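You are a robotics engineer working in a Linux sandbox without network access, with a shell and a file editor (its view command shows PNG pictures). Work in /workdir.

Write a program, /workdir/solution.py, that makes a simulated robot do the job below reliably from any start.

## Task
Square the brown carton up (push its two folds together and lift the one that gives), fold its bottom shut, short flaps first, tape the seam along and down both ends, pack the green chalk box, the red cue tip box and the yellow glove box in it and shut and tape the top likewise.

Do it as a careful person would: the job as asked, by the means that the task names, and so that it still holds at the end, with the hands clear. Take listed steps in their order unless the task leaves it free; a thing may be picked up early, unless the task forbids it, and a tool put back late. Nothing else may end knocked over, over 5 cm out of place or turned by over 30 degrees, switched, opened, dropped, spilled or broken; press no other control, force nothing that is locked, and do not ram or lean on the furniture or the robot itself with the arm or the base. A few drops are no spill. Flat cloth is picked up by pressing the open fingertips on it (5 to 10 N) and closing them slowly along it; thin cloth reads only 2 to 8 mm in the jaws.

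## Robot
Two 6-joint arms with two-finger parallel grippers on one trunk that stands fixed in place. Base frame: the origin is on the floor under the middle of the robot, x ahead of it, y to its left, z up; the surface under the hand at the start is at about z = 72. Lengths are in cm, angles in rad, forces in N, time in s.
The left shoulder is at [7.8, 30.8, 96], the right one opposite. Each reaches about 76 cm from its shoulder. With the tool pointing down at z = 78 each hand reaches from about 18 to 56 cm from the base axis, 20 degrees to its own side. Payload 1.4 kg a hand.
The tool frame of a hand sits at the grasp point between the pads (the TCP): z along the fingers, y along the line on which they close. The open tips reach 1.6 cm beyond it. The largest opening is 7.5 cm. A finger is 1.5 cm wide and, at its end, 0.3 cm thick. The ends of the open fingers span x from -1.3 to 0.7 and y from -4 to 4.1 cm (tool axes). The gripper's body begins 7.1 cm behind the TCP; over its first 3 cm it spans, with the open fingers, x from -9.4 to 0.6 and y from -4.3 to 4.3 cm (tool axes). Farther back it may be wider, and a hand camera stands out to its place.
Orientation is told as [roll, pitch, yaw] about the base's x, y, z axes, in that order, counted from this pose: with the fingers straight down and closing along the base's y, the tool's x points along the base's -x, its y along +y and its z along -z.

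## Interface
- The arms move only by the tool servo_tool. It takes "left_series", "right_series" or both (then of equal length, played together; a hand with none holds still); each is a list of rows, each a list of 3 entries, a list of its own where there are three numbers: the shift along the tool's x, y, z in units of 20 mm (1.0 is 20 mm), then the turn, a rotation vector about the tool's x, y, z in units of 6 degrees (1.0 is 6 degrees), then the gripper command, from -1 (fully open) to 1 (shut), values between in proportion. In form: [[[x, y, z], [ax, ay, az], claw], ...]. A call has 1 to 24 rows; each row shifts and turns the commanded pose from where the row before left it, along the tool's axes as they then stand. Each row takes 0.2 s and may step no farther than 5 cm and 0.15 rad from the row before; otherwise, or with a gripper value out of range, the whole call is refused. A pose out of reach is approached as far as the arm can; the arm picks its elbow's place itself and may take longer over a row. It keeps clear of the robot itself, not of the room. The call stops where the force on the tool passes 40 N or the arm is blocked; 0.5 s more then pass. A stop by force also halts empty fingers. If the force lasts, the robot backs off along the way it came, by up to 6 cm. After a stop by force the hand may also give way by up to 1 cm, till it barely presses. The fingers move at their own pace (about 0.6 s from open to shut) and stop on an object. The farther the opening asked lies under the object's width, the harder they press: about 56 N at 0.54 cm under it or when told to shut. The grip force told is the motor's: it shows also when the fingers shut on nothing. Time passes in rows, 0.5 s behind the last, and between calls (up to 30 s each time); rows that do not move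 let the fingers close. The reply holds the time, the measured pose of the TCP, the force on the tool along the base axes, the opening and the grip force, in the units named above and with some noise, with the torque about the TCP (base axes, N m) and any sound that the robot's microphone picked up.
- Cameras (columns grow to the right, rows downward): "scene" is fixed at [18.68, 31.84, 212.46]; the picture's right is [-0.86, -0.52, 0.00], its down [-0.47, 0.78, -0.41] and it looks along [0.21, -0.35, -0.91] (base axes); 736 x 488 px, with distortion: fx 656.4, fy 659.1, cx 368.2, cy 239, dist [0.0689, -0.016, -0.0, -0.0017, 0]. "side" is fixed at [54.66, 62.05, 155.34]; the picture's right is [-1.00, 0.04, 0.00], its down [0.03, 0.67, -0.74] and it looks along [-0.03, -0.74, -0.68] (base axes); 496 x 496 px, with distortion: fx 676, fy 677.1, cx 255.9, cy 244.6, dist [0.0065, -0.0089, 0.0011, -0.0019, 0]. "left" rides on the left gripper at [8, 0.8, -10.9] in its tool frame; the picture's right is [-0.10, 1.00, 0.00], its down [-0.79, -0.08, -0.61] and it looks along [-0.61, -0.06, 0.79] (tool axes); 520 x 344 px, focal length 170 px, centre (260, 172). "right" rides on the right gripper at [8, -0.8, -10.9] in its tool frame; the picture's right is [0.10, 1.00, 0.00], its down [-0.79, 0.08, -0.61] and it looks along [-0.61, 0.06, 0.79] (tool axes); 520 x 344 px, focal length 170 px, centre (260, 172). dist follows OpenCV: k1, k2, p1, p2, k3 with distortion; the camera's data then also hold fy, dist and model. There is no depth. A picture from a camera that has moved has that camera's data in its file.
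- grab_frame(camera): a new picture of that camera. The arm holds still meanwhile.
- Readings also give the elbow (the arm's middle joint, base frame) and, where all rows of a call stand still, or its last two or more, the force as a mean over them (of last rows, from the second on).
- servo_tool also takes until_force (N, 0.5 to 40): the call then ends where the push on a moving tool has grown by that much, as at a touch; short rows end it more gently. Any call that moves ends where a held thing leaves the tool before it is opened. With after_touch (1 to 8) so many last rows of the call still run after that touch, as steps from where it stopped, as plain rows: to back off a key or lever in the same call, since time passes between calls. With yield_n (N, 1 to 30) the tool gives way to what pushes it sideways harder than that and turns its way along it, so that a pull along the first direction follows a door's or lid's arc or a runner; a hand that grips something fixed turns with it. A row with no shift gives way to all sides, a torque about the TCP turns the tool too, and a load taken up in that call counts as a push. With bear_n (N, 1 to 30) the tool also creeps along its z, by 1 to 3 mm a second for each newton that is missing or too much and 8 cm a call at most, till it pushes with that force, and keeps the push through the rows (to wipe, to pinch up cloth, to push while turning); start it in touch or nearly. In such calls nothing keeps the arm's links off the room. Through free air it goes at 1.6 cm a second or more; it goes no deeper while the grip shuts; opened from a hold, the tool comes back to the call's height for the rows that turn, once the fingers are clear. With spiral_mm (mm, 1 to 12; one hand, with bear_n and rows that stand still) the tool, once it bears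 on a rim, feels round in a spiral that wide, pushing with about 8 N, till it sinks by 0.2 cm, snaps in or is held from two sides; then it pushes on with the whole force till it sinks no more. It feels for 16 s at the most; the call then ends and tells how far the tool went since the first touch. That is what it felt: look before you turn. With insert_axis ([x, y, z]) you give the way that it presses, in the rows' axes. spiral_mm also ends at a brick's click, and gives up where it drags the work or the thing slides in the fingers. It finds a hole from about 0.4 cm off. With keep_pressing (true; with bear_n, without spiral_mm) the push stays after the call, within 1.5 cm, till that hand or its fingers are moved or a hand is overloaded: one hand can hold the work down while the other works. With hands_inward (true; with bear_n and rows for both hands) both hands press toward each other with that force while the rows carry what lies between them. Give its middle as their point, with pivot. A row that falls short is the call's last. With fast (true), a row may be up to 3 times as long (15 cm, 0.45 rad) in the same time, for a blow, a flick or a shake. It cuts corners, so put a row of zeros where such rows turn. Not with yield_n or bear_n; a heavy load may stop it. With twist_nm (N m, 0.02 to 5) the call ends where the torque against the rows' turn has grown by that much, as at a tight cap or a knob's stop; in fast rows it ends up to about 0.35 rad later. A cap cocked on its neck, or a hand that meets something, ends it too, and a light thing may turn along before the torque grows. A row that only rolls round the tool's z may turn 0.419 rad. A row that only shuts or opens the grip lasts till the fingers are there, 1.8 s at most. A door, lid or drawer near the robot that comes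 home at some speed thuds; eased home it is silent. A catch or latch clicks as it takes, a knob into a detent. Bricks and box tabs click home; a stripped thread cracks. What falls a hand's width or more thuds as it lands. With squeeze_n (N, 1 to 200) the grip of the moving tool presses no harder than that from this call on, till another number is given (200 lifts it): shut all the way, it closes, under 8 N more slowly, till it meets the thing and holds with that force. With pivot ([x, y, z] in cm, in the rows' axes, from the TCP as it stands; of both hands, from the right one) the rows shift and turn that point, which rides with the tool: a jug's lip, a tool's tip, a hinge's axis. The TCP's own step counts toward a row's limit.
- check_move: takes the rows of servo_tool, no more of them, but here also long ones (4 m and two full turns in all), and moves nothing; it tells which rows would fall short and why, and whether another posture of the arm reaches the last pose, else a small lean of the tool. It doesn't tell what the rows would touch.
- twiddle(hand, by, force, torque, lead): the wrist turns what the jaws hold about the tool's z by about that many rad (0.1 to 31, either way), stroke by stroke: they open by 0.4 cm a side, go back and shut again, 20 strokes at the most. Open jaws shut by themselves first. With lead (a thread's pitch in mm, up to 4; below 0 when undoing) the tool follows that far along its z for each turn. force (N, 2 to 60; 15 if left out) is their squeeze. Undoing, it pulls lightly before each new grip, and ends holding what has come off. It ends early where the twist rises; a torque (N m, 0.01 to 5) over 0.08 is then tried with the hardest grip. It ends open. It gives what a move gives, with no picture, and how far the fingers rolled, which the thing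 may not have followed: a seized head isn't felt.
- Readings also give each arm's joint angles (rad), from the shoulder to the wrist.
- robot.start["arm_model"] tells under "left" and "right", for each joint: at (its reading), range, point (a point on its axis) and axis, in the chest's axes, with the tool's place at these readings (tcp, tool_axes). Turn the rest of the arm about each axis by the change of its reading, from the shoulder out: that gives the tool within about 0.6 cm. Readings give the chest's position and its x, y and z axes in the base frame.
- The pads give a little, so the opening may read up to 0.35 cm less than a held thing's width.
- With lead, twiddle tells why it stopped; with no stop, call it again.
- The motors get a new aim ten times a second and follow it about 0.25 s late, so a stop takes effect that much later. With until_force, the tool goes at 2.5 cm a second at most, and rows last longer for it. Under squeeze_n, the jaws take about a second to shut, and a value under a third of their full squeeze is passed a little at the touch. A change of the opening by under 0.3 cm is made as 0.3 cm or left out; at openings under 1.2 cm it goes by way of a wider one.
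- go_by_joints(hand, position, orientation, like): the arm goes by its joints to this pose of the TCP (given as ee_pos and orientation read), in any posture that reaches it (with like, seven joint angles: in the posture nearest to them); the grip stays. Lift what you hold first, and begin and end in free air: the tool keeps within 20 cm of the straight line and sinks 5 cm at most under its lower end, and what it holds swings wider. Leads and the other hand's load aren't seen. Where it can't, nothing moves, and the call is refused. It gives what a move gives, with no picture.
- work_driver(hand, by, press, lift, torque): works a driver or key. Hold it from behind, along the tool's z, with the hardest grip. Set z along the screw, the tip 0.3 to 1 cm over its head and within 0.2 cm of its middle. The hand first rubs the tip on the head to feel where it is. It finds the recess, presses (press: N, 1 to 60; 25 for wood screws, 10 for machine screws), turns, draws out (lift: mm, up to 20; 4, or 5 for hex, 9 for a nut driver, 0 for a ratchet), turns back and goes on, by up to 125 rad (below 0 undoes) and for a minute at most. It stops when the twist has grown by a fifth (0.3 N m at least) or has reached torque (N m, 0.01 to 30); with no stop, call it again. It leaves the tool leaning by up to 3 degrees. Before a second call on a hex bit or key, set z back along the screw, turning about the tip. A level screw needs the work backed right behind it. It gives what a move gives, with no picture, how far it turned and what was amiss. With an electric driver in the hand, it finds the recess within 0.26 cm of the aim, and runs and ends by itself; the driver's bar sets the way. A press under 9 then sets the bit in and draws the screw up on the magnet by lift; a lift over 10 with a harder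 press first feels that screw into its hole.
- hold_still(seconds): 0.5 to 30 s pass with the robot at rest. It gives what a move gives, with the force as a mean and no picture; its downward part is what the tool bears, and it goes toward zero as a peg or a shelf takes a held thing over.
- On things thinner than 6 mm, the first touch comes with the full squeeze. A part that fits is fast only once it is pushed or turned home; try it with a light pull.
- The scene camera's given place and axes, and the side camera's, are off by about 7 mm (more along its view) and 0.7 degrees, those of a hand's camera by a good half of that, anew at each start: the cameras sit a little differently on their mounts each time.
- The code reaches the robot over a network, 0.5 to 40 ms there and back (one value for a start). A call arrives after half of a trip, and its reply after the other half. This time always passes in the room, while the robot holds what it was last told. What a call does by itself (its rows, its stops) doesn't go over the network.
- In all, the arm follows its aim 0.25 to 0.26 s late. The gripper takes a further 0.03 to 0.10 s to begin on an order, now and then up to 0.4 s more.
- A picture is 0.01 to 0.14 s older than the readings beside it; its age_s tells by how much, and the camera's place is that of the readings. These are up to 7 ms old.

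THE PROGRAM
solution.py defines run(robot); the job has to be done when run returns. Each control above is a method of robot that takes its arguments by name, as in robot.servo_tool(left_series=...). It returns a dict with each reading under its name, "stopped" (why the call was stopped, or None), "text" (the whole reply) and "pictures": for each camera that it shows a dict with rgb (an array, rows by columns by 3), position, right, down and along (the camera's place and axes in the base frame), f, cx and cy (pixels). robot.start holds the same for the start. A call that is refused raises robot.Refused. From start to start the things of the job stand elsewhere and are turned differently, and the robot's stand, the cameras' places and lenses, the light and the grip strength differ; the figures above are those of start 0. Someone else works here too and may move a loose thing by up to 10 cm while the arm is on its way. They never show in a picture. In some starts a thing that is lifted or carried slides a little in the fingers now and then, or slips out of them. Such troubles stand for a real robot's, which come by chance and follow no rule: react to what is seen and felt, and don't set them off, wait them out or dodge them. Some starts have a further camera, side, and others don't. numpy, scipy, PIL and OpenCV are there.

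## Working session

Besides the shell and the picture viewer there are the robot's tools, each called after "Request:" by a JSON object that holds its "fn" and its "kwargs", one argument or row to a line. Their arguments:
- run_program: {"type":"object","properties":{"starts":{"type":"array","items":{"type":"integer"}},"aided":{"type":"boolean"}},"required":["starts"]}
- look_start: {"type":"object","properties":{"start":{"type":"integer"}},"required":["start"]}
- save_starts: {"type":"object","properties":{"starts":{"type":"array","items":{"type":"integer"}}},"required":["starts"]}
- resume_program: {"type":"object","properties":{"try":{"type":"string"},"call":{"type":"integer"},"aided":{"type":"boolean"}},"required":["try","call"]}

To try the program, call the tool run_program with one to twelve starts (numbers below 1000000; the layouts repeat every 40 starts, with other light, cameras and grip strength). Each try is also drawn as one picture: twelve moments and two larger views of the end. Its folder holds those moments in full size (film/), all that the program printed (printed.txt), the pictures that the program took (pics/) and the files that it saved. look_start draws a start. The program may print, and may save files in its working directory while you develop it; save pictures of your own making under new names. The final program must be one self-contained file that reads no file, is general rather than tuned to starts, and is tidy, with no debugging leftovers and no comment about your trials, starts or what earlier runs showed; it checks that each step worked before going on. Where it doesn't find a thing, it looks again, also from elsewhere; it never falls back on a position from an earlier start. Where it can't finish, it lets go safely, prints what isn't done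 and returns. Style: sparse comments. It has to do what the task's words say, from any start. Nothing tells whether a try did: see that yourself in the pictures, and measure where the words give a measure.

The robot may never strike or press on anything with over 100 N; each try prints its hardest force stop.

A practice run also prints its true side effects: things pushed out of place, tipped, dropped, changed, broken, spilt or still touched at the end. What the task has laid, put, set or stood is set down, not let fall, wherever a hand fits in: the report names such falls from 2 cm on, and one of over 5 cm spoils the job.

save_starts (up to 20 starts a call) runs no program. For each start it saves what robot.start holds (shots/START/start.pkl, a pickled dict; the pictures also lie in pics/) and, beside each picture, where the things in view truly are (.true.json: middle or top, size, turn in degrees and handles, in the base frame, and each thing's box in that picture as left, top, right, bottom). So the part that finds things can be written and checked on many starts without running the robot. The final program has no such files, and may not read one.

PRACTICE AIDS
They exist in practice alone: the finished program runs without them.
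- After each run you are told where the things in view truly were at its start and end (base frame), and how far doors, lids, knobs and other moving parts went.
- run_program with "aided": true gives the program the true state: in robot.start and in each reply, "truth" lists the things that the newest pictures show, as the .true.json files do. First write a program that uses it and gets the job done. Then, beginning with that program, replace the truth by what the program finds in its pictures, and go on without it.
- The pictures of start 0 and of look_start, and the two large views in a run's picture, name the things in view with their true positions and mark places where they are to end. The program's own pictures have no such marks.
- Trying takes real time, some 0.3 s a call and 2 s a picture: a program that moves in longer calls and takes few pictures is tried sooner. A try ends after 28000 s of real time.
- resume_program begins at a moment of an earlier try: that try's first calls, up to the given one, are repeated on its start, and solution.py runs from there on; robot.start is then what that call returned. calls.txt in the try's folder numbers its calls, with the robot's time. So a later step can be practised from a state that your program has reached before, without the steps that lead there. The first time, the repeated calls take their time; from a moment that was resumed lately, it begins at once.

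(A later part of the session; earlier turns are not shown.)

```bash
cd /workdir && wc -l src/*.py && sed -n 1,175p src/f_steps.py
```

```text
   346 src/a_geo.py
   272 src/b_arm.py
   131 src/c_see.py
   185 src/d_fit.py
   205 src/e_things.py
   759 src/f_steps.py
   240 src/g_bench.py
   548 src/h_job.py
  2686 total


# ---------------------------------------------------------------- opening the carton

# A step as planned: the least room it leaves, where the hands begin, the action, and the room that a lone hand takes.
Plan = namedtuple('Plan', 'room ready act sweep cost', defaults=(NOTHING, 0))
FREE = Way(force=0 * Z)


def lone(options, ready, act):
    return Plan(options.room[0], ready, act, np.vstack([hulls[0] for hulls in options.hulls]), options.cost[0])


def better(plans):
    return max(plans, key=lambda plan: worth(plan.room) - plan.cost)


def dragging(carton, goal, blocks):
    """Both hands press on the flat carton and draw it toward a pose."""
    options, tracks = {}, {}
    poses, up = [carton.but(x) for x in [carton.x[:3]] + carton.toward(goal, 4)], 15 * np.sin(carton.x[3] * DEG) * Z
    for h, along in (('left', (-8, -3, 2)), ('right', (12, 17, 22))):
        R = tacky(cone(-Z, (15, 35, 55), 8))
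        i, s, t = combinations(range(len(R)), along, (-3.5, 3.5))
        spots = np.c_[s, t, np.interp(s, [-11, 4], [.8, 1.3])]
        tracks[h] = R[i], [tcp(place(pose.at, pose.axes, spots), R[i], -Z) for pose in poses]
        options[h] = rate(h, [Stage(P + 1.2 * Z, R[i], blocks, 0, -9 * Z) for P in tracks[h][1][::2]],
                          .03 * abs(s - 7.5 + 12 * -SIDE[h]) + R[i, 2, 2] + 1)
    *picks, spare = pair(options['left'], options['right'], [(k, k) for k in range(3)])
    tracks = {h: (tracks[h][0][i], np.array(tracks[h][1])[:, i]) for h, i in zip(HANDS, picks)}

    def act(arms):
        arms.move(step=1, **{h: Way(P[0] + Z) for h, (_, P) in tracks.items()})
        arms.move(step=.4, **{h: Way(P[0], force=-9 * Z) for h, (_, P) in tracks.items()})
        arms.move(step=.7, **{h: [Way(q, force=-9 * Z + 4.5 * (q - p) / max(norm(q - p), .5)) for p, q in zip(P, P[1:])]
                              for h, (_, P) in tracks.items()})
        arms.move(**{h: [Way(force=-6 * Z), Way(P[-1] + Z, force=0 * Z), Way(P[-1] + 4 * Z + up)] for h, (_, P) in tracks.items()})
        return poses[-1]

    return Plan(spare, {h: Way(P[0] + 3 * Z + up, R, 0) for h, (R, P) in tracks.items()}, act)


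def near_fold(carton, angle):
    e = carton.axes[:, 0]
    return carton.at + 11 * e + .4 * Z + 15 * tilted(e, Z, angle)


def strength(h, P, R, push):
    """How hard a hand can push before its joints lag too far."""
    return MOST_LEAD / norm(spring(h, chain(h, joints(h, P, R)[0]), push + 0 * P), axis=-1)


def shoved(carton):
    return carton.but(carton.x[:2] + 1.8 * carton.axes[:2, 0])


def squaring(flat, blocks, higher=0, squeeze=32):
    """The left fingertips shove the carton against the right ones, and these lift the fold that gives.

    That takes least force with the tips' leading edges just under the creases. So the tips stand on the table, leaning
    as far as puts those edges there, and the right ones then stay in the notch that opens at their fold."""
    carton, (e, t, _) = shoved(flat), flat.axes.T
    L = cone(-Z, (25, 35, 45, 55), 24)
    lead, low, vague = nose(L, e, .8)
    far = carton.at - 11 * e + low[:, None] * Z - lead
    bears = strength('left', far, L, e) + 5
    stop = rate('left', [Stage(far - 3.8 * e + Z, L, blocks), Stage(far - e + Z, L, blocks + carton.but(85, 3).blocks(), 0, 24 * e)],
                20 * np.maximum(abs(low - .29) - .04, 0) + 8 * vague + np.maximum(squeeze - bears, 0) / 3)
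    lean, side, roll = combinations((12, 18, 24, 30, 36), np.arange(-40, 41, 10), np.arange(0, 360, 15))
    R = {a: frame(tilted(tilted(-Z, -e, np.interp(a, [20, 60], [1, 0]) * (lean - 12) + 12), t, side), x=tilted(-t, -e, roll))
         for a in (2, 14, 20, 30, 40, 55, 70, 82)}
    lead, over, vague = nose(R[2], -e, 1.3)
    close, edge = carton.at + 26 * e + over[:, None] * Z - lead, apply(np.swapaxes(R[2], 1, 2), lead)
    P = {a: near_fold(carton, a) - .2 * Z * (a > 25) - apply(R[a], edge) for a in R}
    pushes = strength('right', P[14], R[14], -e)
    lift = rate('right', [Stage(close + .8 * Z, R[2], blocks), Stage(P[14], R[14], blocks, 0, -28 * e)]
                + [Stage(P[a], R[a], blocks) for a in (40, 82)],
                8 * vague + 10 * np.maximum(abs(over - .92 - higher) - .05, 0) + abs(side) / 100
                + np.maximum(squeeze - pushes, 0) / 3 + np.maximum(norm((close - BASE['right'])[:, :2], axis=1) - 33, 0) / 2)
    i, j, spare = pair(stop, lift, [(0, 0)] + [(1, k) for k in range(4)])
    first, folds = {'left': L[i], 'right': R[2][j]}, {'left': far[i], 'right': close[j]}
    feet, squeeze = {'left': far[i] - 3.8 * e, 'right': close[j]}, min(squeeze, bears[i], pushes[j])

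    def act(arms):
        def given():
            tips = [p + Q @ (first[h].T @ (carton.at + s * e - folds[h])) for h, s in (('left', -11), ('right', 26))
                    for p, Q in [arms.pose(h)]]
            return 37 - norm(tips[0] - tips[1])

        def press(up, left, right):
            arms.move(step=.5, left=Way(force=left * e - 6 * Z), right=Way(start + up * Z, force=-right * (e + .08 * Z)))

        def arc(*stations):
            pushes = [f * unit(carton.at - 11 * e - near_fold(carton, a)) for a, f in stations]
            arms.move(step=1, left=[Way(force=-.9 * (push @ e) * e - 5 * Z) for push in pushes],
                      right=[Way(P[a][j] + start - close[j], R[a][j], force=push) for (a, _), push in zip(stations, pushes)])

        arms.move(step=1, **{h: Way(p + 1.6 * Z) for h, p in feet.items()})
        arms.move(step=.3, **{h: Way(p + .1 * Z, force=-4 * Z) for h, p in feet.items()})
        error = {h: arms.pose(h)[0] - p for h, p in feet.items()}
        if max(abs(error[h][2]) for h in HANDS) > 1.2:
            raise Trouble('a fingertip has not come down on the table')
        shove = far[i] + error['left'] * Z + (error['right'] @ e) * e
        arms.move(step=.4, left=[Way(force=-2.5 * Z), Way(shove, force=4 * e - 2.5 * Z), Way(force=11 * e - 4.5 * Z)],
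                  right=[Way(), Way(), Way(force=-3 * e - 4 * Z)])
        start = arms.pose('right')[0] - .5 * e
        arms.move(left=Way(force=13 * e - 5 * Z), right=Way(start, force=-13 * e - 4 * Z))
        before = given()
        if before > 3.5:
            raise Trouble('a fingertip has slipped over its fold')
        press(1.5, 15, 17)
        press(3, 20, 24)
        more = [np.clip(37 - norm(arms.read[h + '_force']), 0, max(squeeze - 24, 0)) for h in HANDS]
        press(3, 20 + more[0], 24 + more[1])
        # A fold that lifts the fingertip by itself gets less push, or it would run off the tip.
        if arms.pose('right')[0][2] > arms.goal('right')[0][2] + .7:
            arc((20, 17), (30, 12), (40, 10))
        else:
            arms.wait(2.5)
            arc((20, 22), (30, 15), (40, 12))
        if not 1.4 < given() - before < 6:
            arms.move(step=1, left=[Way(), FREE], right=[Way(start + .5 * Z, first['right'], force=-10 * e), FREE])
            raise Trouble('the folds do not give')
        arc((55, 9), (70, 7), (82, 5))
        arms.wait(3)
        arc((70, 2), (55, 1), (40, 0))
        arms.move(left=Way(far[i] - 2.3 * e + 3 * Z, force=0 * Z), right=Way(P[30][j] + 3.5 * e, R[40][j]))
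        return carton.but(30, 3)

    cost = stop.cost[stop.index == i][0] + lift.cost[lift.index == j][0]
    corners = np.array([near_fold(carton, a) - 12.55 * t for a in range(25, 70, 4)])
    return Plan(min(spare, max(2.2 - .6 * cost, -1), 1.5 * distance(corners, [PLATE]).min() - 3),
                {h: Way(feet[h] + 4 * Z, first[h], 0) for h in HANDS}, act)


def on_end_wall(carton, R, angle, gap):
    """The TCP for a finger that leans on the near end wall, or on the fold above it while the wall overhangs."""
    e = carton.axes[:, 0]
    finger = np.maximum(angle, np.arctan2(-R[..., 2, 2], -R[..., 2] @ e) / DEG)
    return tcp(near_fold(carton, angle) - 1.8 * tilted(e, Z, finger) + gap * tilted(-Z, e, finger), R)


def overfolding(carton, blocks):
    """The left hand pins a flap while the right one pushes the walls past square, so that they stay square."""
    (e, t, _), rest = carton.axes.T, min(carton.x[3], 80)
    L, off = near(frame(t - Z, x=e), 32)
    i, along = combinations(range(len(L)), (-2, 1, 4))
    L, pins = L[i], tcp(carton.at + along[:, None] * e - 11.2 * t + .4 * Z, L[i], -Z)
    walls = blocks + carton.but(rest, 3).blocks()
    pin = rate('left', [Stage(pins + 1.2 * Z - 5 * L[..., 2], L, walls),
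                        Stage(pins + 1.2 * Z, L, walls + carton.but(137, 3).blocks(), 0, -10 * Z)], off[i] + abs(along - 1) / 15)
    lean, side, roll = combinations((9, 20, 30), np.arange(-30, 31, 10), (-15, 0, 15, 30, 45))
    R = frame(tilted(tilted(-Z, -e, lean), t, side), x=tilted(-t, -e, roll))
    push = rate('right', [Stage(on_end_wall(carton, R, a, gap), R, blocks + carton.but(a, 3).blocks())
                          for a, gap in ((rest, 3), (90, 2), (112, 2), (135, 2))], lean / 60 + abs(side) / 50 + abs(roll) / 90)
    i, j, spare = pair(pin, push, [(0, 0)] + [(1, k) for k in range(4)])
    L, pin, R = L[i], pins[i], R[j]

    def arc(angles, force):
        return [Way(on_end_wall(carton, R, a, .5), force=force * tilted(Z, -e, max(a, 90))) for a in angles]

    def act(arms):
        arms.move(step=1.2, left=Way(pin + Z), right=Way(on_end_wall(carton, R, rest, 1)))
        arms.move(step=.4, left=Way(pin, force=-10 * Z))
        arms.move(step=1.2, right=arc(np.linspace(rest + 5, 135, 12), 3))
        arms.wait(6)
        arms.move(step=1.5, right=arc(range(125, 74, -10), 0) + [Way(on_end_wall(carton, R, 75, 3) + 2 * Z)])
        arms.move(left=[Way(pin + Z, force=0 * Z), Way(pin + Z - 5 * L[:, 2])])
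        return carton.but(87, 3)

    return Plan(spare, {'left': Way(pin + Z - 5 * L[:, 2], L, 0), 'right': Way(on_end_wall(carton, R, rest, 3), R, 0)}, act)


def carry(arms, h, ways):
    """Pinch a flap at the first way, take it through the others and let go."""
```

```bash
cd /workdir && ls dev && cat dev/tail.py | head -120
```

```text
__pycache__
acc.py
all.sh
an.py
arm.py
ba.py
build.py
caltest.py
cap.py
chroma.py
clear.py
dry.py
ed.py
edges.pkl
ends.py
errfit.py
fake.py
fake2.py
fr.py
guardfit.py
keepfit.py
keepfit2.py
keepfit3.py
keepfit4.py
keepfit5.py
kin.py
lay.py
lay2.py
layouts.py
lib.py
logw.py
mk.sh
mont.py
mv.py
plan.py
py
rich.py
rlog.py
roll.py
seetest.py
sfm.py
sl.py
sp.sh
spy.py
spysheet.py
sq.py
sq2.py
sq3.py
sq4.py
sq5.py
sq6.py
steps.py
tail.py
tp.py
tpic.py
tps.py
tr.sh
util.py
wmap.py


# ================================================================ dev tail: trace, truth comparison, checkpoints
import pickle,time,os,glob,traceback
np.set_printoptions(precision=1,suppress=True,linewidth=200)
GL=globals()
def fm(x): return '['+' '.join('%.1f'%v for v in np.ravel(x))+']'
class Logged:
    def __init__(s,r):
        s.r=r; s.start=r.start; s.Refused=r.Refused; s.n=0; s.t=r.start.get('t',0); s.f=open('log.pkl','wb'); s.tr=open('trace.txt','w'); s.T={}; s.see(r.start); s.shots=[]
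    def say(s,*a): print('%4d %5.0f'%(s.n,s.t),*a,file=s.tr,flush=True)
    def see(s,r):
        t=r.get('truth') or []
        for o in (t['things'] if isinstance(t,dict) else t): s.T[o['name']]=dict(o,call=s.n)
    def dump(s,*a): pickle.dump(a,s.f); s.f.flush()
    def __getattr__(s,name):
        def call(**k):
            r=getattr(s.r,name)(**k); s.n+=1; s.see(r); s.t=r.get('t',s.t)
            s.dump(s.n,name,k,{a:b for a,b in r.items() if a not in('pictures','truth','text')})
            odd=[(key,v) for key,v in r.items() if 'out of reach' in key or key in('stopped','heard') and v]
            if odd: s.say('     !',str(odd)[:260])
            return r
        return call
def true_x(thing,T):
    if isinstance(thing,Box):
        o=[v for k,v in T.items() if k.startswith(thing.paint) and k.endswith('box') and k.split()[1] in('chalk','cue','glove')][0]
        return vec(*o['centre'][:2],thing.x[2]+wrap(o['yaw']-thing.x[2],180)),'z%.1f tilt%d'%(o['centre'][2]-72,o['tilt']),o['call']
    if isinstance(thing,Gun):
        g=T['red tape gun']; return vec(*(vec(*g['centre'])+spin(2,g['yaw']*DEG)@[3.75,.85,0])[:2],g['yaw']),'z%.1f tilt%d'%(g['centre'][2]-72,g['tilt']),g['call']
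    f,b=T['brown carton'],T['brown carton back wall']; now=180-b['now']
    if isinstance(thing,Lying): return vec(*f['centre'][:2],f['yaw'],now),'tilt%d'%f['tilt'],min(f['call'],b['call'])
    if isinstance(thing,Toppled):
        m=(vec(*f['centre'])+b['centre'])/2; w=vec(*f['centre'])-b['centre']; yaw=thing.x[2]+wrap(bearing(w)+90-thing.x[2],180)
        return vec(*m[:2],yaw),'z%.1f tilt%d'%(m[2]-72,f['tilt']),min(f['call'],b['call'])
    m=(vec(*f['centre'])+b['centre'])/2; phi=thing.x[2]+wrap(f['yaw']-thing.x[2],180); w=vec(*f['centre'])-b['centre']; w*=np.sign(w@heading(phi-90)); a=[np.nan]*4
    for k,o in T.items():
        if k.endswith(('top' if thing.upright else 'bottom')+' flap'):
            d=vec(*o['pivot'])-m
            a[(0 if d@heading(phi)>0 else 1) if k.split()[2] in('left','right') else (2 if d@heading(phi-90)>0 else 3)]=o['now']
    return vec(*m[:2],phi,wrap(bearing(w)-phi+90),*a),'z%.1f tilt%d'%(m[2]-72,f['tilt']),min(f['call'],b['call'])
def versus(L,thing):
    try: x,more,call=true_x(thing,L.T); return 'err %s %s%s'%(fm(thing.x-x),more,' (old %d)'%call if call<L.n-3 else '')
    except Exception as e: return ''
class Saver(pickle.Pickler):
    def persistent_id(s,o):
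        if isinstance(o,type) and GL.get(o.__name__) is o and o.__module__==Job.__module__: return o.__name__
        if isinstance(o,Logged): return 'robot'
class Loader(pickle.Unpickler):
    def persistent_load(s,k): return s.robot if k=='robot' else GL[k]
def instrument(L,job):
    def wrapm(cls,name,f): old=getattr(cls,name); setattr(cls,name,lambda *a,**k:f(old,*a,**k))
    def shoot(old,e,cam):
        v=old(e,cam); v.n=L.n; L.dump(L.n,'view',dict(v.__dict__,rgb=cv2.imencode('.png',v.rgb)[1]),None); return v
    wrapm(Eyes,'shoot',shoot)
    def play(old,a,*x,**k):
        try: return old(a,*x,**k)
        finally: L.dump(L.n,'state',{h:(a.aim[h],a.sent[h],a.drag[h],a.wrench[h],a.angles(h),a.load[h].weight) for h in x[0]},None)
    wrapm(Arms,'play',play)
    fits=[]; oldfit=GL['fit']
    def newfit(*a,**k): r=oldfit(*a,**k); fits.append(r); return r
    GL['fit']=newfit
    def glance(old,b,thing,*a,**k):
        fits.clear(); before=thing.x.copy(); t=time.process_time(); r=old(b,thing,*a,**k)
        L.say('  see',thing.name,'None' if r is None else 'off%.1f'%r,fm(thing.x),versus(L,thing),*('f%.2f/%.1f'%(f.fill,f.seen) for f in (fits if len(fits)<3 else [fits[0],fits[-1]])),'cpu%.1f'%(time.process_time()-t))
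        L.dump(L.n,'glance',dict(cls=type(thing).__name__,d=dict(thing.__dict__),before=before,args=a[:2],blocks=b.blocks(thing),white=b.white,T=L.T,OFFSET=dict(OFFSET),SHIFT=dict(SHIFT)),r); return r
    wrapm(Bench,'glance',glance)
    def find(old,b,thing,*a):
        fits.clear(); r=old(b,thing,*a); L.say('  find',thing.name,fm(thing.x),versus(L,thing),'f%.2f/%.1f'%fits[-1][1:3] if fits else ''); return r
    wrapm(Bench,'find',find)
    def tape_seen(old,b,c): r=old(b,c); L.say('  tape',fm(r)); return r
    wrapm(Bench,'tape_seen',tape_seen)
    def identify(old,b,*s):
        of=GL['fit']; seen=[]
        def f2(si,shape,x,sp,*a,**k):
            r=of(si,shape,x,sp,*a,**k)
            if sp[0]==3: L.say('  hyp',type(shape.__self__).__name__,fm(r.x),'f%.2f/%.1f s%.0f'%r[1:])
            return r
        GL['fit']=f2
        try: return old(b,*s)
        finally: GL['fit']=of
    wrapm(Bench,'identify',identify)
    def perform(old,j,thing,planner):
        def p():
            t=time.process_time(); plan=planner(); name=plan.act.__qualname__.split('.')[0]; L.say(' plan',name,*plan.ready,'room%.1f cpu%.1f'%(plan.room,time.process_time()-t))
            def act(arms): L.say(' ACT',name); r=plan.act(arms); L.say(' done',name); return r
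            act.__qualname__=name; return plan._replace(act=act)
        return old(j,thing,p)
    wrapm(Job,'perform',perform)
    def until(old,j,done,act,*a,**k):
        def act2():
            L.mark()
            try: return act()
            except Trouble as e: L.say(' TROUBLE',e,'@',' < '.join('%s:%d'%(f.name,f.lineno) for f in traceback.extract_tb(e.__traceback__)[::-1] if f.name not in('<lambda>','act2'))[:150]); raise
        return old(j,done,act2,*a,**k)
    wrapm(Job,'until',until)
    def mark():
        with open('ck%04d.pkl'%L.n,'wb') as f: Saver(f).dump(dict(job=job,step=L.step,n=L.n,t=L.t,T=L.T,OFFSET=dict(OFFSET),SHIFT=dict(SHIFT)))
    L.mark=mark
def run(robot):
    L=Logged(robot); L.step=0
    if robot.start.get('t',0)>1:
        def same(f):
            u=Loader(open(f,'rb')); u.robot=L; d=u.load(); return d if abs(d['t']-robot.start['t'])<.3 else None
        d=next(filter(None,map(same,sorted(glob.glob('/workdir/runs/%s_start%s/ck*.pkl'%(RESUME,os.getcwd().split('start')[-1]))))))
        job=d['job']; L.step=d['step']; L.n=d['n']; L.T={**d['T'],**L.T}; OFFSET.update(d['OFFSET']); SHIFT.update(d['SHIFT'])
    else: job=Job(L)
    instrument(L,job); steps=job.steps(); GL['L']=L
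    for i,(name,step) in list(enumerate(steps))[L.step:UPTO]:
        L.step=i; L.say('STEP',i,name); L.mark()
        try: step()
        except Trouble as e:
            L.say('STOPPED',e); print('STOPPED',name,':',str(e)[:150],'t%.0f'%L.t); job.arms.let_go(); return
        except Exception:
            L.say('CRASH',traceback.format_exc()); print('CRASH',name,traceback.format_exc()[-300:]); return
        if i==0: L.say('  corner',fm(job.bench.corner),fm([bearing(job.bench.inward[0])]),'offsets',*(fm(OFFSET[h]/DEG) for h in HANDS),'fixed',len(job.bench.fixed))
    L.step+=1; L.mark(); L.say('END'); print('END t%.0f'%L.t)
```

```bash
cd /workdir && cat src/h_job.py
```

```text
# ---------------------------------------------------------------- the job

def cheapest(poses, cost, check, tries=25, enough=.9):
    """The cheapest pose for which check gives room enough; each that fails makes those like it dearer."""
    scaled, dear, best = poses * np.resize([1, 1, .2], poses.shape[1]), cost.copy(), (-np.inf, None)
    for k in range(tries):
        i = dear.argmin()
        if dear[i] > 1e5:
            break
        spare = check(poses[i])
        best = max(best, (5 * min(spare, enough) - cost[i] / 10, poses[i]), key=lambda entry: entry[0])
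        if spare >= enough:
            break
        dear += min(2 + 3 * (enough - spare), 10) * np.exp(-((scaled - scaled[i]) ** 2).sum(1) / max(18, k))
        dear[i] = np.inf
    if best[1] is None:
        raise Trouble('there is no room on the table')
    return best[1]


def least(plans, enough=0):
    """The least room in a row of plans; those after one that has too little are not made."""
    spare = 3
    for plan in plans:
        spare = min(spare, plan().room)
        if spare < enough:
            break
    return spare


def reach(poses):
    return np.min([norm(poses[..., :2] - BASE[h][:2], axis=-1) for h in HANDS], 0)


def unless(allowed):
    return np.where(allowed, 0, 1e6)


class Job:
    def __init__(self, robot):
        self.arms = Arms(robot)
        self.bench = Bench(self.arms)
        self.work, self.home, self.troubles = None, None, 0

    # ------------------------------------------------------------ doing a step

    def get_ready(self, plan, thing):
        arms, bench, hands = self.arms, self.bench, list(plan.ready)
        hulls = {h: hull(chain(h, joints(h, way.p, way.R)[0]), way.opening or 0, arms.load[h].balls) for h, way in plan.ready.items()}
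        hands.sort(key=lambda h: -apart(hulls[h], arms.hull(OTHER[h])))
        first, sweep = hands[0], np.vstack([plan.sweep, hulls[hands[0]]])
        if apart(sweep, arms.hull(OTHER[first])) < 4.5:
            bench.watch(OTHER[first], thing, sweep)
        bench.go(first, plan.ready[first])
        if hands[1:] and bench.go(hands[1], plan.ready[hands[1]]):
            arms.travel(first, plan.ready[first], bench.blocks())

    def perform(self, thing, planner):
        """Plan a step, go to its start, make sure that the thing still lies there, and act."""
        off = np.inf
        for _ in range(4):
            plan = planner()
            if plan.room < -1.2:
                raise Trouble('the arms have no room for it')
            self.get_ready(plan, thing)
            if off > 2:
                off = self.bench.glance(thing)
                if off is None:
                    before = thing.but([])
                    self.bench.look(thing)
                    off = max(before.gap(thing.x), 1)
                if off > .6:
                    continue
            try:
                return plan.act(self.arms)
            except Trouble:
                for h, way in plan.ready.items():
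                    SHUNNED[h].append(way.R)
                raise
        raise Trouble(f'the {thing.name} does not stay in place')

    def step(self, thing, planner, doubt=1.5):
        """Do a step on a thing and look at what has come of it."""
        expected = self.perform(thing, planner)
        if expected is not None:
            thing.x = expected.x
        self.bench.look(thing, doubt)

    def recover(self, thing):
        """Let go, put back what is still held, and look for what has slipped out."""
        arms, bench, things = self.arms, self.bench, [thing]
        arms.wait(1)
        for h, load in arms.load.items():
            if load.thing and arms.width(h) < .8:
                load.thing.x, arms.load[h] = load.thing.carried(load.origin, *arms.pose(h)), EMPTY
                things += [load.thing] * (load.thing is not thing)
        arms.let_go()
        for h in filter(arms.carrying, HANDS):
            bench.set_down(h)
        for thing in things:
            with suppress(Trouble):
                bench.look(thing, 3)

    def until(self, done, act, thing, tries=3):
        """Act till it is done, recovering from trouble."""
        why = 'it does not get there'
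        for _ in range(tries):
            if done():
                return
            try:
                act()
            except Trouble as trouble:
                why, self.troubles = str(trouble), self.troubles + 1
                print('Trouble:', why)
                self.recover(thing())
        if not done():
            raise Trouble(why)

    def tip(self, planner):
        """Tip the carton by a quarter turn, and see how far it has gone over."""
        bench, carton = self.bench, self.bench.carton
        further = [carton.tipped().tipped()] if isinstance(carton, Standing) else []
        try:
            tipped = self.perform(carton, lambda: planner(carton, bench.blocks(carton)))
        except Trouble:
            self.arms.let_go()
            turns = (0, 60, -60) if isinstance(carton, Lying) else (0,)
            bench.identify(*bench.seek(carton, *(carton.tipped().but(carton.x[2] + a, 2) for a in turns), *further))
            raise
        bench.identify(tipped, carton, *further)

    def standing_up(self, carton, blocks):
        return standing_up(carton, self.work, blocks, self.bench.safe)

    # ------------------------------------------------------------ choosing places

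    def grid(self, back, along, turns):
        """Poses given by their distances from the table's edges."""
        back, along, turns = combinations(back, along, turns)
        return np.c_[(self.bench.corner + np.c_[back, along] @ self.bench.inward)[:, :2], turns]

    def loose_boxes(self):
        return [box for box in self.bench.boxes if not box.floor]

    def crowding(self, points):
        """The cost of the boxes that would have to give way to the points."""
        deep = np.array([np.maximum(1.2 - distance(points, box.blocks()).min(-1), 0) for box in self.loose_boxes()])
        return (12 * (deep > .4) + 3 * deep).sum(0)

    def blocking(self, zone):
        return [box for box in self.loose_boxes() if distance(zone, box.blocks()).min() < .8]

    def slides(self, box, blocks):
        """Places to which a box can slide without meeting anything."""
        poses = self.grid(np.arange(4, 48, 2), np.arange(4, 70, 2), [box.x[2]])
        poses = poses[(box.gap(poses) > 1.5) & (box.gap(poses) < 36) & (self.bench.inside(box.outline(poses)).min((1, 2)) > 1)]
        return poses[box.meeting(box.toward(poses, 10), blocks[1:], .4) < .15]

    def lifts(self, box, blocks):
        """Free places to which a box could be lifted."""
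        poses = self.grid(np.arange(4, 38, 2.5), np.arange(4, 100, 2.5), box.x[2] + vec(1, 45, 90, -45))
        poses = poses[(reach(poses) < 54) & (reach(box.x) < 60) & (self.bench.inside(box.outline(poses)).min((1, 2)) > .5)]
        return poses[distance(box.outline(poses), blocks[1:]).min(1) > 1]

    def parking(self, box, zone, blocks):
        """A place for a box that is clear of the zone and within reach, or None."""
        def clear(points):
            return distance((points - (poses * [1, 1, 0] + TABLE * Z)[:, None]) @ spin(2, poses[:, 2] * DEG), box.parts()).min(1)

        def check(x):
            return (sliding if x[2] == box.x[2] else lifting)(box, x, blocks).room

        poses = np.vstack([self.slides(box, blocks), self.lifts(box, blocks)])
        poses = poses[(clear(zone) > 1.6) & (reach(poses) < 70)]
        if len(poses):
            cost = (norm(poses[:, :2] - box.x[:2], axis=1) / 3 + 6 * (poses[:, 2] != box.x[2]) + np.maximum(reach(poses) - 48, 0) / 3
                    + np.maximum(30 - poses[:, 0], 0) + np.maximum(24 - norm(poses[:, :2] - self.home.x[:2] - [8, 0], axis=1), 0)
                    + np.maximum(3 - clear(zone), 0) + 4 * np.maximum(3 - clear(Standing(np.zeros(8)).outline(self.work)), 0))
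            goal = cheapest(poses, cost, check, 10)
            return goal if check(goal) > 0 else None

    def clearing(self, zone):
        """The moves that take the boxes out of the zone, or None."""
        for order in itertools.permutations(self.blocking(zone)):
            moves = []
            for i, box in enumerate(order):
                goal = self.parking(box, zone, self.bench.blocks(*order[:i + 1]) + [
                    grown(b, .6) for other, x in moves for b in other.but(x).blocks()])
                if goal is None:
                    break
                moves.append((box, goal))
            else:
                return moves

    def squaring_zone(self, x):
        """Points that the flat carton passes on its way to x, and where the left fingers need room there."""
        carton = self.bench.carton
        fingers = vec([-13.5, 0, 1], [-15, -2, 1], [-15, 2, 1], [-17, -1, 1], [-13.5, -4, 1], [-13.5, 4, 1], [1, -15, 1])
        return np.concatenate([carton.outline(carton.x[:3] + u * (x - carton.x[:3])) for u in (.33, .66, 1)]
                              + [place(x * [1, 1, 0] + TABLE * Z, spin(2, x[..., 2] * DEG), fingers)], -2)

    def room_to_square(self, carton, blocks):
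        return least([lambda: overfolding(shoved(carton).but(30, 3), blocks), lambda: squaring(carton, blocks),
                      lambda: self.standing_up(shoved(carton).but(88, 3), blocks)], -1)

    def squaring_place(self):
        bench, carton, boxes = self.bench, self.bench.carton, self.loose_boxes()
        dx, dy, turned = combinations(np.arange(-14, 17, 2), np.arange(-16, 19, 2), np.arange(-18, 73, 6))
        poses = carton.x[:3] + np.c_[dx, dy, turned]
        at, e = poses * [1, 1, 0] + TABLE * Z, heading(poses[:, 2])
        feet = np.stack([at - 14 * e, at + 29 * e, at - 12 * np.cross(Z, e)], 1)
        clear_of_plate = np.min([(at + along * e - aside * np.cross(Z, e))[:, 0] for along, aside in ((27.5, 12.6), (0, 28))], 0) > 15.5
        poses = poses[clear_of_plate & (feet[:, 1, 0] > 18.5) & (bench.inside(feet).min((1, 2)) > 1) & (abs(poses[:, 2] + 120) < 26)]
        zone, others = self.squaring_zone(poses), bench.blocks(carton, *boxes)[1:]
        behind = poses * [1, 1, 0] + (TABLE + 1) * Z + 32 * heading(poses[:, 2])
        gap, now = carton.gap(poses), intrusion(self.squaring_zone(carton.x[:3]), others)
        cost = (gap / 3 + 3 * (gap > 0) + self.crowding(zone) + np.maximum(abs(poses[:, 2] + 122) - 9, 0) / 3
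                + np.maximum(bench.inside(poses * [1, 1, 0])[:, 0] - 20, 0) + np.maximum(5 - distance(behind, others), 0)
                + np.maximum(3 - distance(carton.outline(poses), others).min(1), 0) + unless(intrusion(zone, others) < 1.2 * now + .1))

        def check(x):
            zone = self.squaring_zone(x)
            blocks = bench.blocks(carton, *self.blocking(zone))
            spare = self.room_to_square(carton.but(x), blocks)
            if spare > 0 and carton.gap(x):
                spare = min(spare, dragging(carton, x, blocks).room)
            return min(spare, -1) if spare > 0 and self.clearing(zone) is None else spare

        return cheapest(poses, cost, check, 40)

    def way_to(self, x):
        """Points that the standing carton passes on its way to x."""
        now = self.bench.carton.x
        carton = Standing([*now[:2], x[2] + wrap(now[2] - x[2], 180), 0, 0, 0, 0, 0])
        return np.vstack([carton.outline(pose) for pose in carton.toward(x, 4)])

    def room_to_close(self, carton, gone, enough=0):
        """The least room in folding and taping the carton where it stands, once these other things are gone."""
        bench, gun, plain = self.bench, self.bench.gun, carton.but([0, 0, 0, 0, 0], 3)
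        shorts, longs = plain.but([92, 92], 4), plain.but([92, 92, 50, 50], 4)
        blocks, bare = bench.blocks(bench.carton, *gone), bench.blocks(bench.carton, gun, *gone)
        return least([lambda: taping(longs, bare), lambda: folding_shorts(plain, blocks),
                      lambda: folding_long(shorts, 2, blocks), lambda: folding_long(shorts.but(50, 6), 3, blocks),
                      lambda: taking(gun.but(self.gun_place(longs, bare)), bare + longs.blocks())]
                     + [lambda: rolling(plain, blocks), lambda: rolling(plain.tipped(), blocks)] * (not carton.upright), enough)

    def working_place(self):
        """Where the carton can be shut and taped either way up; the arms do it best on a line across the table."""
        bench, carton = self.bench, Standing(np.zeros(8))
        poses = self.grid(np.arange(10, 29, 1.5), np.arange(14, 46, 1.5), np.arange(130, 156, 2.5))
        far, left, feet = poses[:, :2] @ heading(-45)[:2], poses[:, :2] @ heading(45)[:2], carton.outline(poses)
        cost = (abs(left - np.interp(far, [24, 30, 36, 42], [31, 29, 24.5, 18.5])) / 1.5 + abs(far - 34.5) / 2
                + abs(poses[:, 2] - np.interp(far, [24, 33, 38, 42], [147, 140, 140, 145])) / 3 + self.crowding(feet)
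                + 2 * np.maximum(4 - distance(feet, bench.gun.blocks()).min(1), 0) + unless(bench.safe(feet) > 1))

        def check(x):
            spare = min(self.room_to_close(Standing([*x, 0, 0, 0, 0, 0], upright), bench.boxes, -2)
                        for upright in {bench.carton.upright, True})
            return -1 if spare > 0 and self.work is not None and self.clearing(self.way_to(x)) is None else spare

        return cheapest(poses, cost, check, 20, 1)

    def gun_place(self, carton, blocks):
        """The nearest place from which the gun can be picked up and where it is out of the carton's way."""
        bench, gun = self.bench, self.bench.gun
        dx, dy, turned = combinations(np.arange(-4, 25, 2), np.arange(-16, 21, 2), np.arange(-90, 11, 10))
        poses = gun.x + np.c_[dx, dy, turned]
        grasp = poses[:, 0] + (spin(2, poses[:, 2] * DEG) @ HOLD[0])[:, 0]
        poses = poses[(grasp > 20) & (grasp < 36) & (abs(poses[:, 2] + 85) < 45)]
        gap = distance(gun.outline(poses), carton.blocks()[:4]).min(1)
        cost = (gun.gap(poses) / 2 + 2 * np.maximum(6 - gap, 0)
                + unless((gap > 1) & (gun.meeting(gun.toward(poses, 3), blocks[1:], 1.5) < .3) & (bench.safe(gun.outline(poses)) > 0)))
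        return cheapest(poses, cost, lambda x: taking(gun.but(x), blocks + carton.blocks()).room, 80, 1.3)

    # ------------------------------------------------------------ the steps

    def slide(self, box, goal):
        before, goal = box.but([]), box.x + (goal - box.x) * min(1, 18 / norm(goal[:2] - box.x[:2]))
        self.step(box, lambda: sliding(box, goal, self.bench.blocks(box)), 2)
        if norm(box.at - before.at) < norm(goal[:2] - before.x[:2]) / 3:
            box.pressure = 10

    def topple(self, box):
        """Lay a box that has rolled onto its edge flat again."""
        blocks = self.bench.blocks(box)
        goals = [box.x + way * box.axes[:, 1] for way in (5, -5)]
        self.slide(box, min(goals, key=lambda x: box.meeting([x], blocks[1:]) + reach(x) / 20
                            + 5 * (self.bench.inside(box.outline(x)).min() < 2) - min(sliding(box, x, blocks).room, 0)))

    def clear(self, zone):
        """Take the boxes out of the zone, as far as there are places for them."""
        moves = []

        def done():
            moves[:] = self.clearing(zone) or []
            return not moves

        def act():
            box, goal = moves[0]
            if goal[2] == box.x[2]:
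                return self.slide(box, goal)
            self.bench.set_down(*self.perform(box, lambda: lifting(box, goal, self.bench.blocks(box))))
            self.bench.look(box)

        self.until(done, act, lambda: moves[0][0], 6)

    def square(self):
        bench, carton, tried = self.bench, self.bench.carton, []

        def planner():
            if carton.x[3] > 14:
                return overfolding(carton, bench.blocks(carton))
            return squaring(carton, bench.blocks(carton), (0, .1, -.1)[len(tried) % 3], 35 if len(tried) > 1 else 32)

        def act():
            if carton.x[3] > 14:
                cramped = planner().room < -.5
            else:
                cramped = self.room_to_square(carton, bench.blocks(carton)) < (.8 if len(tried) > 2 else .3)
            if cramped:
                goal = self.squaring_place()
                self.clear(self.squaring_zone(goal))
                if carton.gap(goal) > 2:
                    return self.step(carton, lambda: dragging(carton, goal, bench.blocks(carton)))
            try:
                self.step(carton, planner)
            finally:
                tried.append(carton.x[3])

        self.until(lambda: carton.x[3] > 76, act, lambda: carton, 20)

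    def drag(self, goal):
        bench = self.bench
        self.step(bench.carton, lambda: shifting(bench.carton, goal, bench.blocks(bench.carton), bench.safe))

    def shift(self, spare=.6):
        """Drag the standing carton toward the working place till it stands well."""
        bench = self.bench

        def act():
            self.clear(self.way_to(self.work))
            self.drag(self.work)

        with suppress(Trouble):
            self.until(lambda: self.workable(bench.carton, spare), act, lambda: bench.carton, 3)

    def workable(self, carton, spare):
        bench = self.bench
        if abs(carton.x[3]) > 10 or bench.safe(carton.outline()) < -1:
            return False
        return carton.gap(self.work) < 2 or self.room_to_close(carton, [], spare) > spare

    def stand_up(self):
        bench = self.bench
        if self.clearing(self.way_to(self.work)) is None:
            self.work = self.working_place()
        self.clear(self.way_to(self.work))

        def act():
            self.square()
            self.tip(self.standing_up)

        self.until(lambda: isinstance(bench.carton, Standing), act, lambda: bench.carton)
        self.shift()

    def move_gun(self, goal, good, tries=7):
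        """Nudge the gun toward a goal, or tow it where that does not get on."""
        gun, moves = self.bench.gun, itertools.count()

        def act():
            pose, blocks, reluctance = goal(), self.bench.blocks(gun), 4 - 2 * next(moves)
            self.step(gun, lambda: better([nudging(gun, pose, blocks), towing(gun, pose, blocks, reluctance)]), 2)

        self.until(good, act, lambda: gun, tries)

    def take_gun(self):
        bench, gun = self.bench, self.bench.gun

        def planner():
            return taking(gun, bench.blocks(gun))

        def goal(*gone):
            return self.gun_place(bench.carton, bench.blocks(gun, bench.carton, *gone))

        bench.look(gun)
        if planner().room <= .4:
            self.clear(np.vstack([gun.outline(x) for x in gun.toward(goal(*bench.boxes), 4)]))
        self.move_gun(goal, lambda: planner().room > .4 or gun.gap(goal()) < 1.5)
        self.perform(gun, planner)

    def fold(self):
        bench, carton, tried = self.bench, self.bench.carton, []
        if carton.upright:
            self.work = self.working_place()

        def act():
            k = 2 if carton.x[6] < 36 else 3
            if carton.x[6:].min() < 25:
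                self.shift(.3)
            if carton.x[4:6].min() > 85:
                return self.step(carton, lambda: folding_long(carton, k, bench.blocks(carton)))
            tried.append(True)
            if len(tried) % 2 == 0 and carton.x[6:].max() < 8:
                self.step(carton, lambda: spreading(carton, bench.blocks(carton)))
            self.step(carton, lambda: folding_shorts(carton, bench.blocks(carton)))

        self.until(lambda: carton.x[4:6].min() > 85 and carton.x[6:].min() > 36, act, lambda: carton, 9)

    def tape(self):
        """Tape the seam, and once more while the strip has not sounded and looked whole."""
        bench, carton, passes = self.bench, self.bench.carton, []

        def act():
            self.take_gun()
            sounded = self.perform(carton, lambda: taping(carton, bench.blocks(carton), bench.slip))
            bench.set_down('right')
            bench.look(carton, ends=True)
            seam, ends = np.split(bench.tape_seen(carton), [4])
            passes.append(int(sounded) + int(seam.min() > 0 and ends.min() > -.5))
            if not done():
                carton.x[6:] = 50

        def done():
            return sum(passes) >= 2 and passes[-1] > 0

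        self.until(done, act, lambda: carton, 7)

    def room_to_turn(self, carton):
        blocks = self.bench.blocks(self.bench.carton)
        return least([lambda: rolling(carton, blocks)] + [lambda: rolling(carton.tipped(), blocks)] * isinstance(carton, Standing))

    def turning_place(self):
        bench, carton = self.bench, self.bench.carton
        blocks, work = bench.blocks(carton), Standing([*self.work, 0, 0, 0, 0, 0])
        home = (work if isinstance(carton, Standing) else work.tipped()).x[:3]
        poses = home + np.transpose(combinations(np.arange(-8, 7, 2), np.arange(-8, 13, 2), (-10, -5, 0, 5, 10)))
        cost = (carton.gap(poses) / 4 + carton.but(home).gap(poses) / 2 + 10 * carton.meeting(carton.toward(poses, 3), blocks[1:])
                + unless(bench.inside(poses * [1, 1, 0]).min(1) > min(bench.inside(home * [1, 1, 0]).min(), 10) - 1))
        return cheapest(poses, cost, lambda x: min(self.room_to_turn(carton.but(x)), hoisting(carton, x, blocks).room + .6))

    def turn_over(self):
        bench = self.bench

        def act():
            carton = bench.carton
            self.clear(carton.tipped().outline())
            if self.room_to_turn(carton) < .2:
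                goal = self.turning_place()
                if carton.gap(goal) > 1.5:
                    return self.step(carton, lambda: hoisting(carton, goal, bench.blocks(carton)))
            self.tip(rolling)

        self.until(lambda: bench.carton.upright, act, lambda: bench.carton, 9)

    def packing_places(self, box, enough):
        """Where the carton and a box have to be for one hand to take the box and lower it in, or else to get nearer to that."""
        bench, carton, most = self.bench, self.bench.carton, 52 if SLOTS[box.paint][0] else 46
        blocks = bench.blocks(carton, box)
        back, along = bench.inside(carton.at)
        stands = np.vstack([carton.x[:3], self.grid((12, 15), np.arange(16, 70, 3), [carton.x[2]]),
                            self.grid((back, back + 4), along + vec(-8, -4, 4, 8, 13), [carton.x[2]])])
        stands = stands[carton.meeting(carton.toward(stands, 6), bench.blocks(carton)[1:] + [UNDER_PLATE]) < .15]
        spots = self.slides(box, blocks)
        spots = np.vstack([box.x, spots[box.gap(spots) < 18]])
        i, j = combinations(range(len(stands)), range(len(spots)))
        paths = np.linspace(box.at + Z, spots * [1, 1, 0] + (TABLE + 1) * Z, 8, axis=1)
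        clear = np.array([distance(paths, carton.but(x).blocks()[:4]) for x in stands])
        far, barred = [], []
        for h in HANDS:
            stand, spot, out = ((x - BASE[h]) * [1, 1, 0] for x in (stands[i], spots[j], box.x))
            far.append(np.maximum(norm(stand, axis=1) - most + 2, 0) + np.maximum(norm(spot, axis=1) - most, 0) * np.where(j, 1.5, 1))
            barred.append(5 * max(norm(out) - 74, 0) + (norm(out) > 64) * np.maximum(19 - abs(np.cross(stand, unit(out))[:, 2]), 0) * 2)
        cost = (6 * (i > 0) + carton.gap(stands)[i] / 4 + 4 * (j > 0) + box.gap(spots)[j] / 6 + np.min(far, 0) + np.min(barred, 0)
                + (j > 0) * (unless(clear.min(2).ravel() > 4.5) + np.maximum(9 - clear[..., -1].ravel(), 0)))

        def check(x):
            there = carton.but(x[:3])
            if not box.gap(x[3:]):
                return packing(there, box, blocks).room
            spare = 2 * sliding(box, x[3:], blocks + [grown(b, .6) for b in there.blocks()]).room - 1
            return spare if spare < -.5 else np.clip(packing(there, box.but(x[3:]), blocks).room, -.5, spare)

        found = cheapest(np.c_[stands[i], spots[j]], cost, check, 110, enough)
        return found[:3], found[3:]

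    def pack(self, box):
        bench, carton, before = self.bench, self.bench.carton, self.troubles

        def planner():
            return packing(carton, box, bench.blocks(carton, box))

        def done():
            if not box.floor and (abs((box.at - carton.at) @ carton.axes)[:2] < [9, 6]).all():
                box.floor = SLOTS[box.paint][1]
            return box.floor and not self.arms.carrying(*HANDS)

        def act():
            bench.look(box)
            if box.on_edge:
                return self.topple(box)
            wanted = .3 + .3 * min(self.troubles - before, 4)
            if planner().room < wanted:
                stand, spot = self.packing_places(box, wanted + .3)
                if carton.gap(stand) > 1.5:
                    return self.drag(stand)
                if box.gap(spot) > 1:
                    return self.slide(box, spot)
            planned, (h, ways) = carton.but([]), self.perform(box, planner)
            self.perform(carton, lambda: lowering(carton, planned, box, h, ways))

        self.until(done, act, lambda: carton, 16)

    def put_gun_back(self):
        gun, goal = self.bench.gun, self.home.x
        self.bench.look(gun)
        with suppress(Trouble):
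            self.move_gun(lambda: goal, lambda: gun.near(goal, 2.5, 15), 6)
        self.move_gun(lambda: goal, lambda: gun.near(goal, 4, 22), 4)

    def begin(self):
        self.bench.survey()
        self.home, self.work = self.bench.gun.but([]), self.working_place()

    def rest(self):
        for h in HANDS:
            self.bench.go(h, TOUR[h][-1])

    def steps(self):
        return [('finding the things', self.begin), ('squaring the carton up', self.square), ('standing it up', self.stand_up),
                ('folding its bottom shut', self.fold), ('taping its bottom', self.tape), ('turning it over', self.turn_over),
                *((f'packing the {box.name}', lambda box=box: self.pack(box)) for box in self.bench.boxes),
                ('folding its top shut', self.fold), ('taping its top', self.tape),
                ('putting the tape gun back', self.put_gun_back), ('drawing the hands back', self.rest)]


def run(robot):
    job = Job(robot)
    steps = job.steps()
    for i, (name, step) in enumerate(steps):
        try:
            step()
        except Trouble as trouble:
            print(f'Stopped while {name}: {trouble}. Not done:', '; '.join(name for name, _ in steps[i:]))
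            job.arms.let_go()
            return
    print('The carton is packed and taped.')
```

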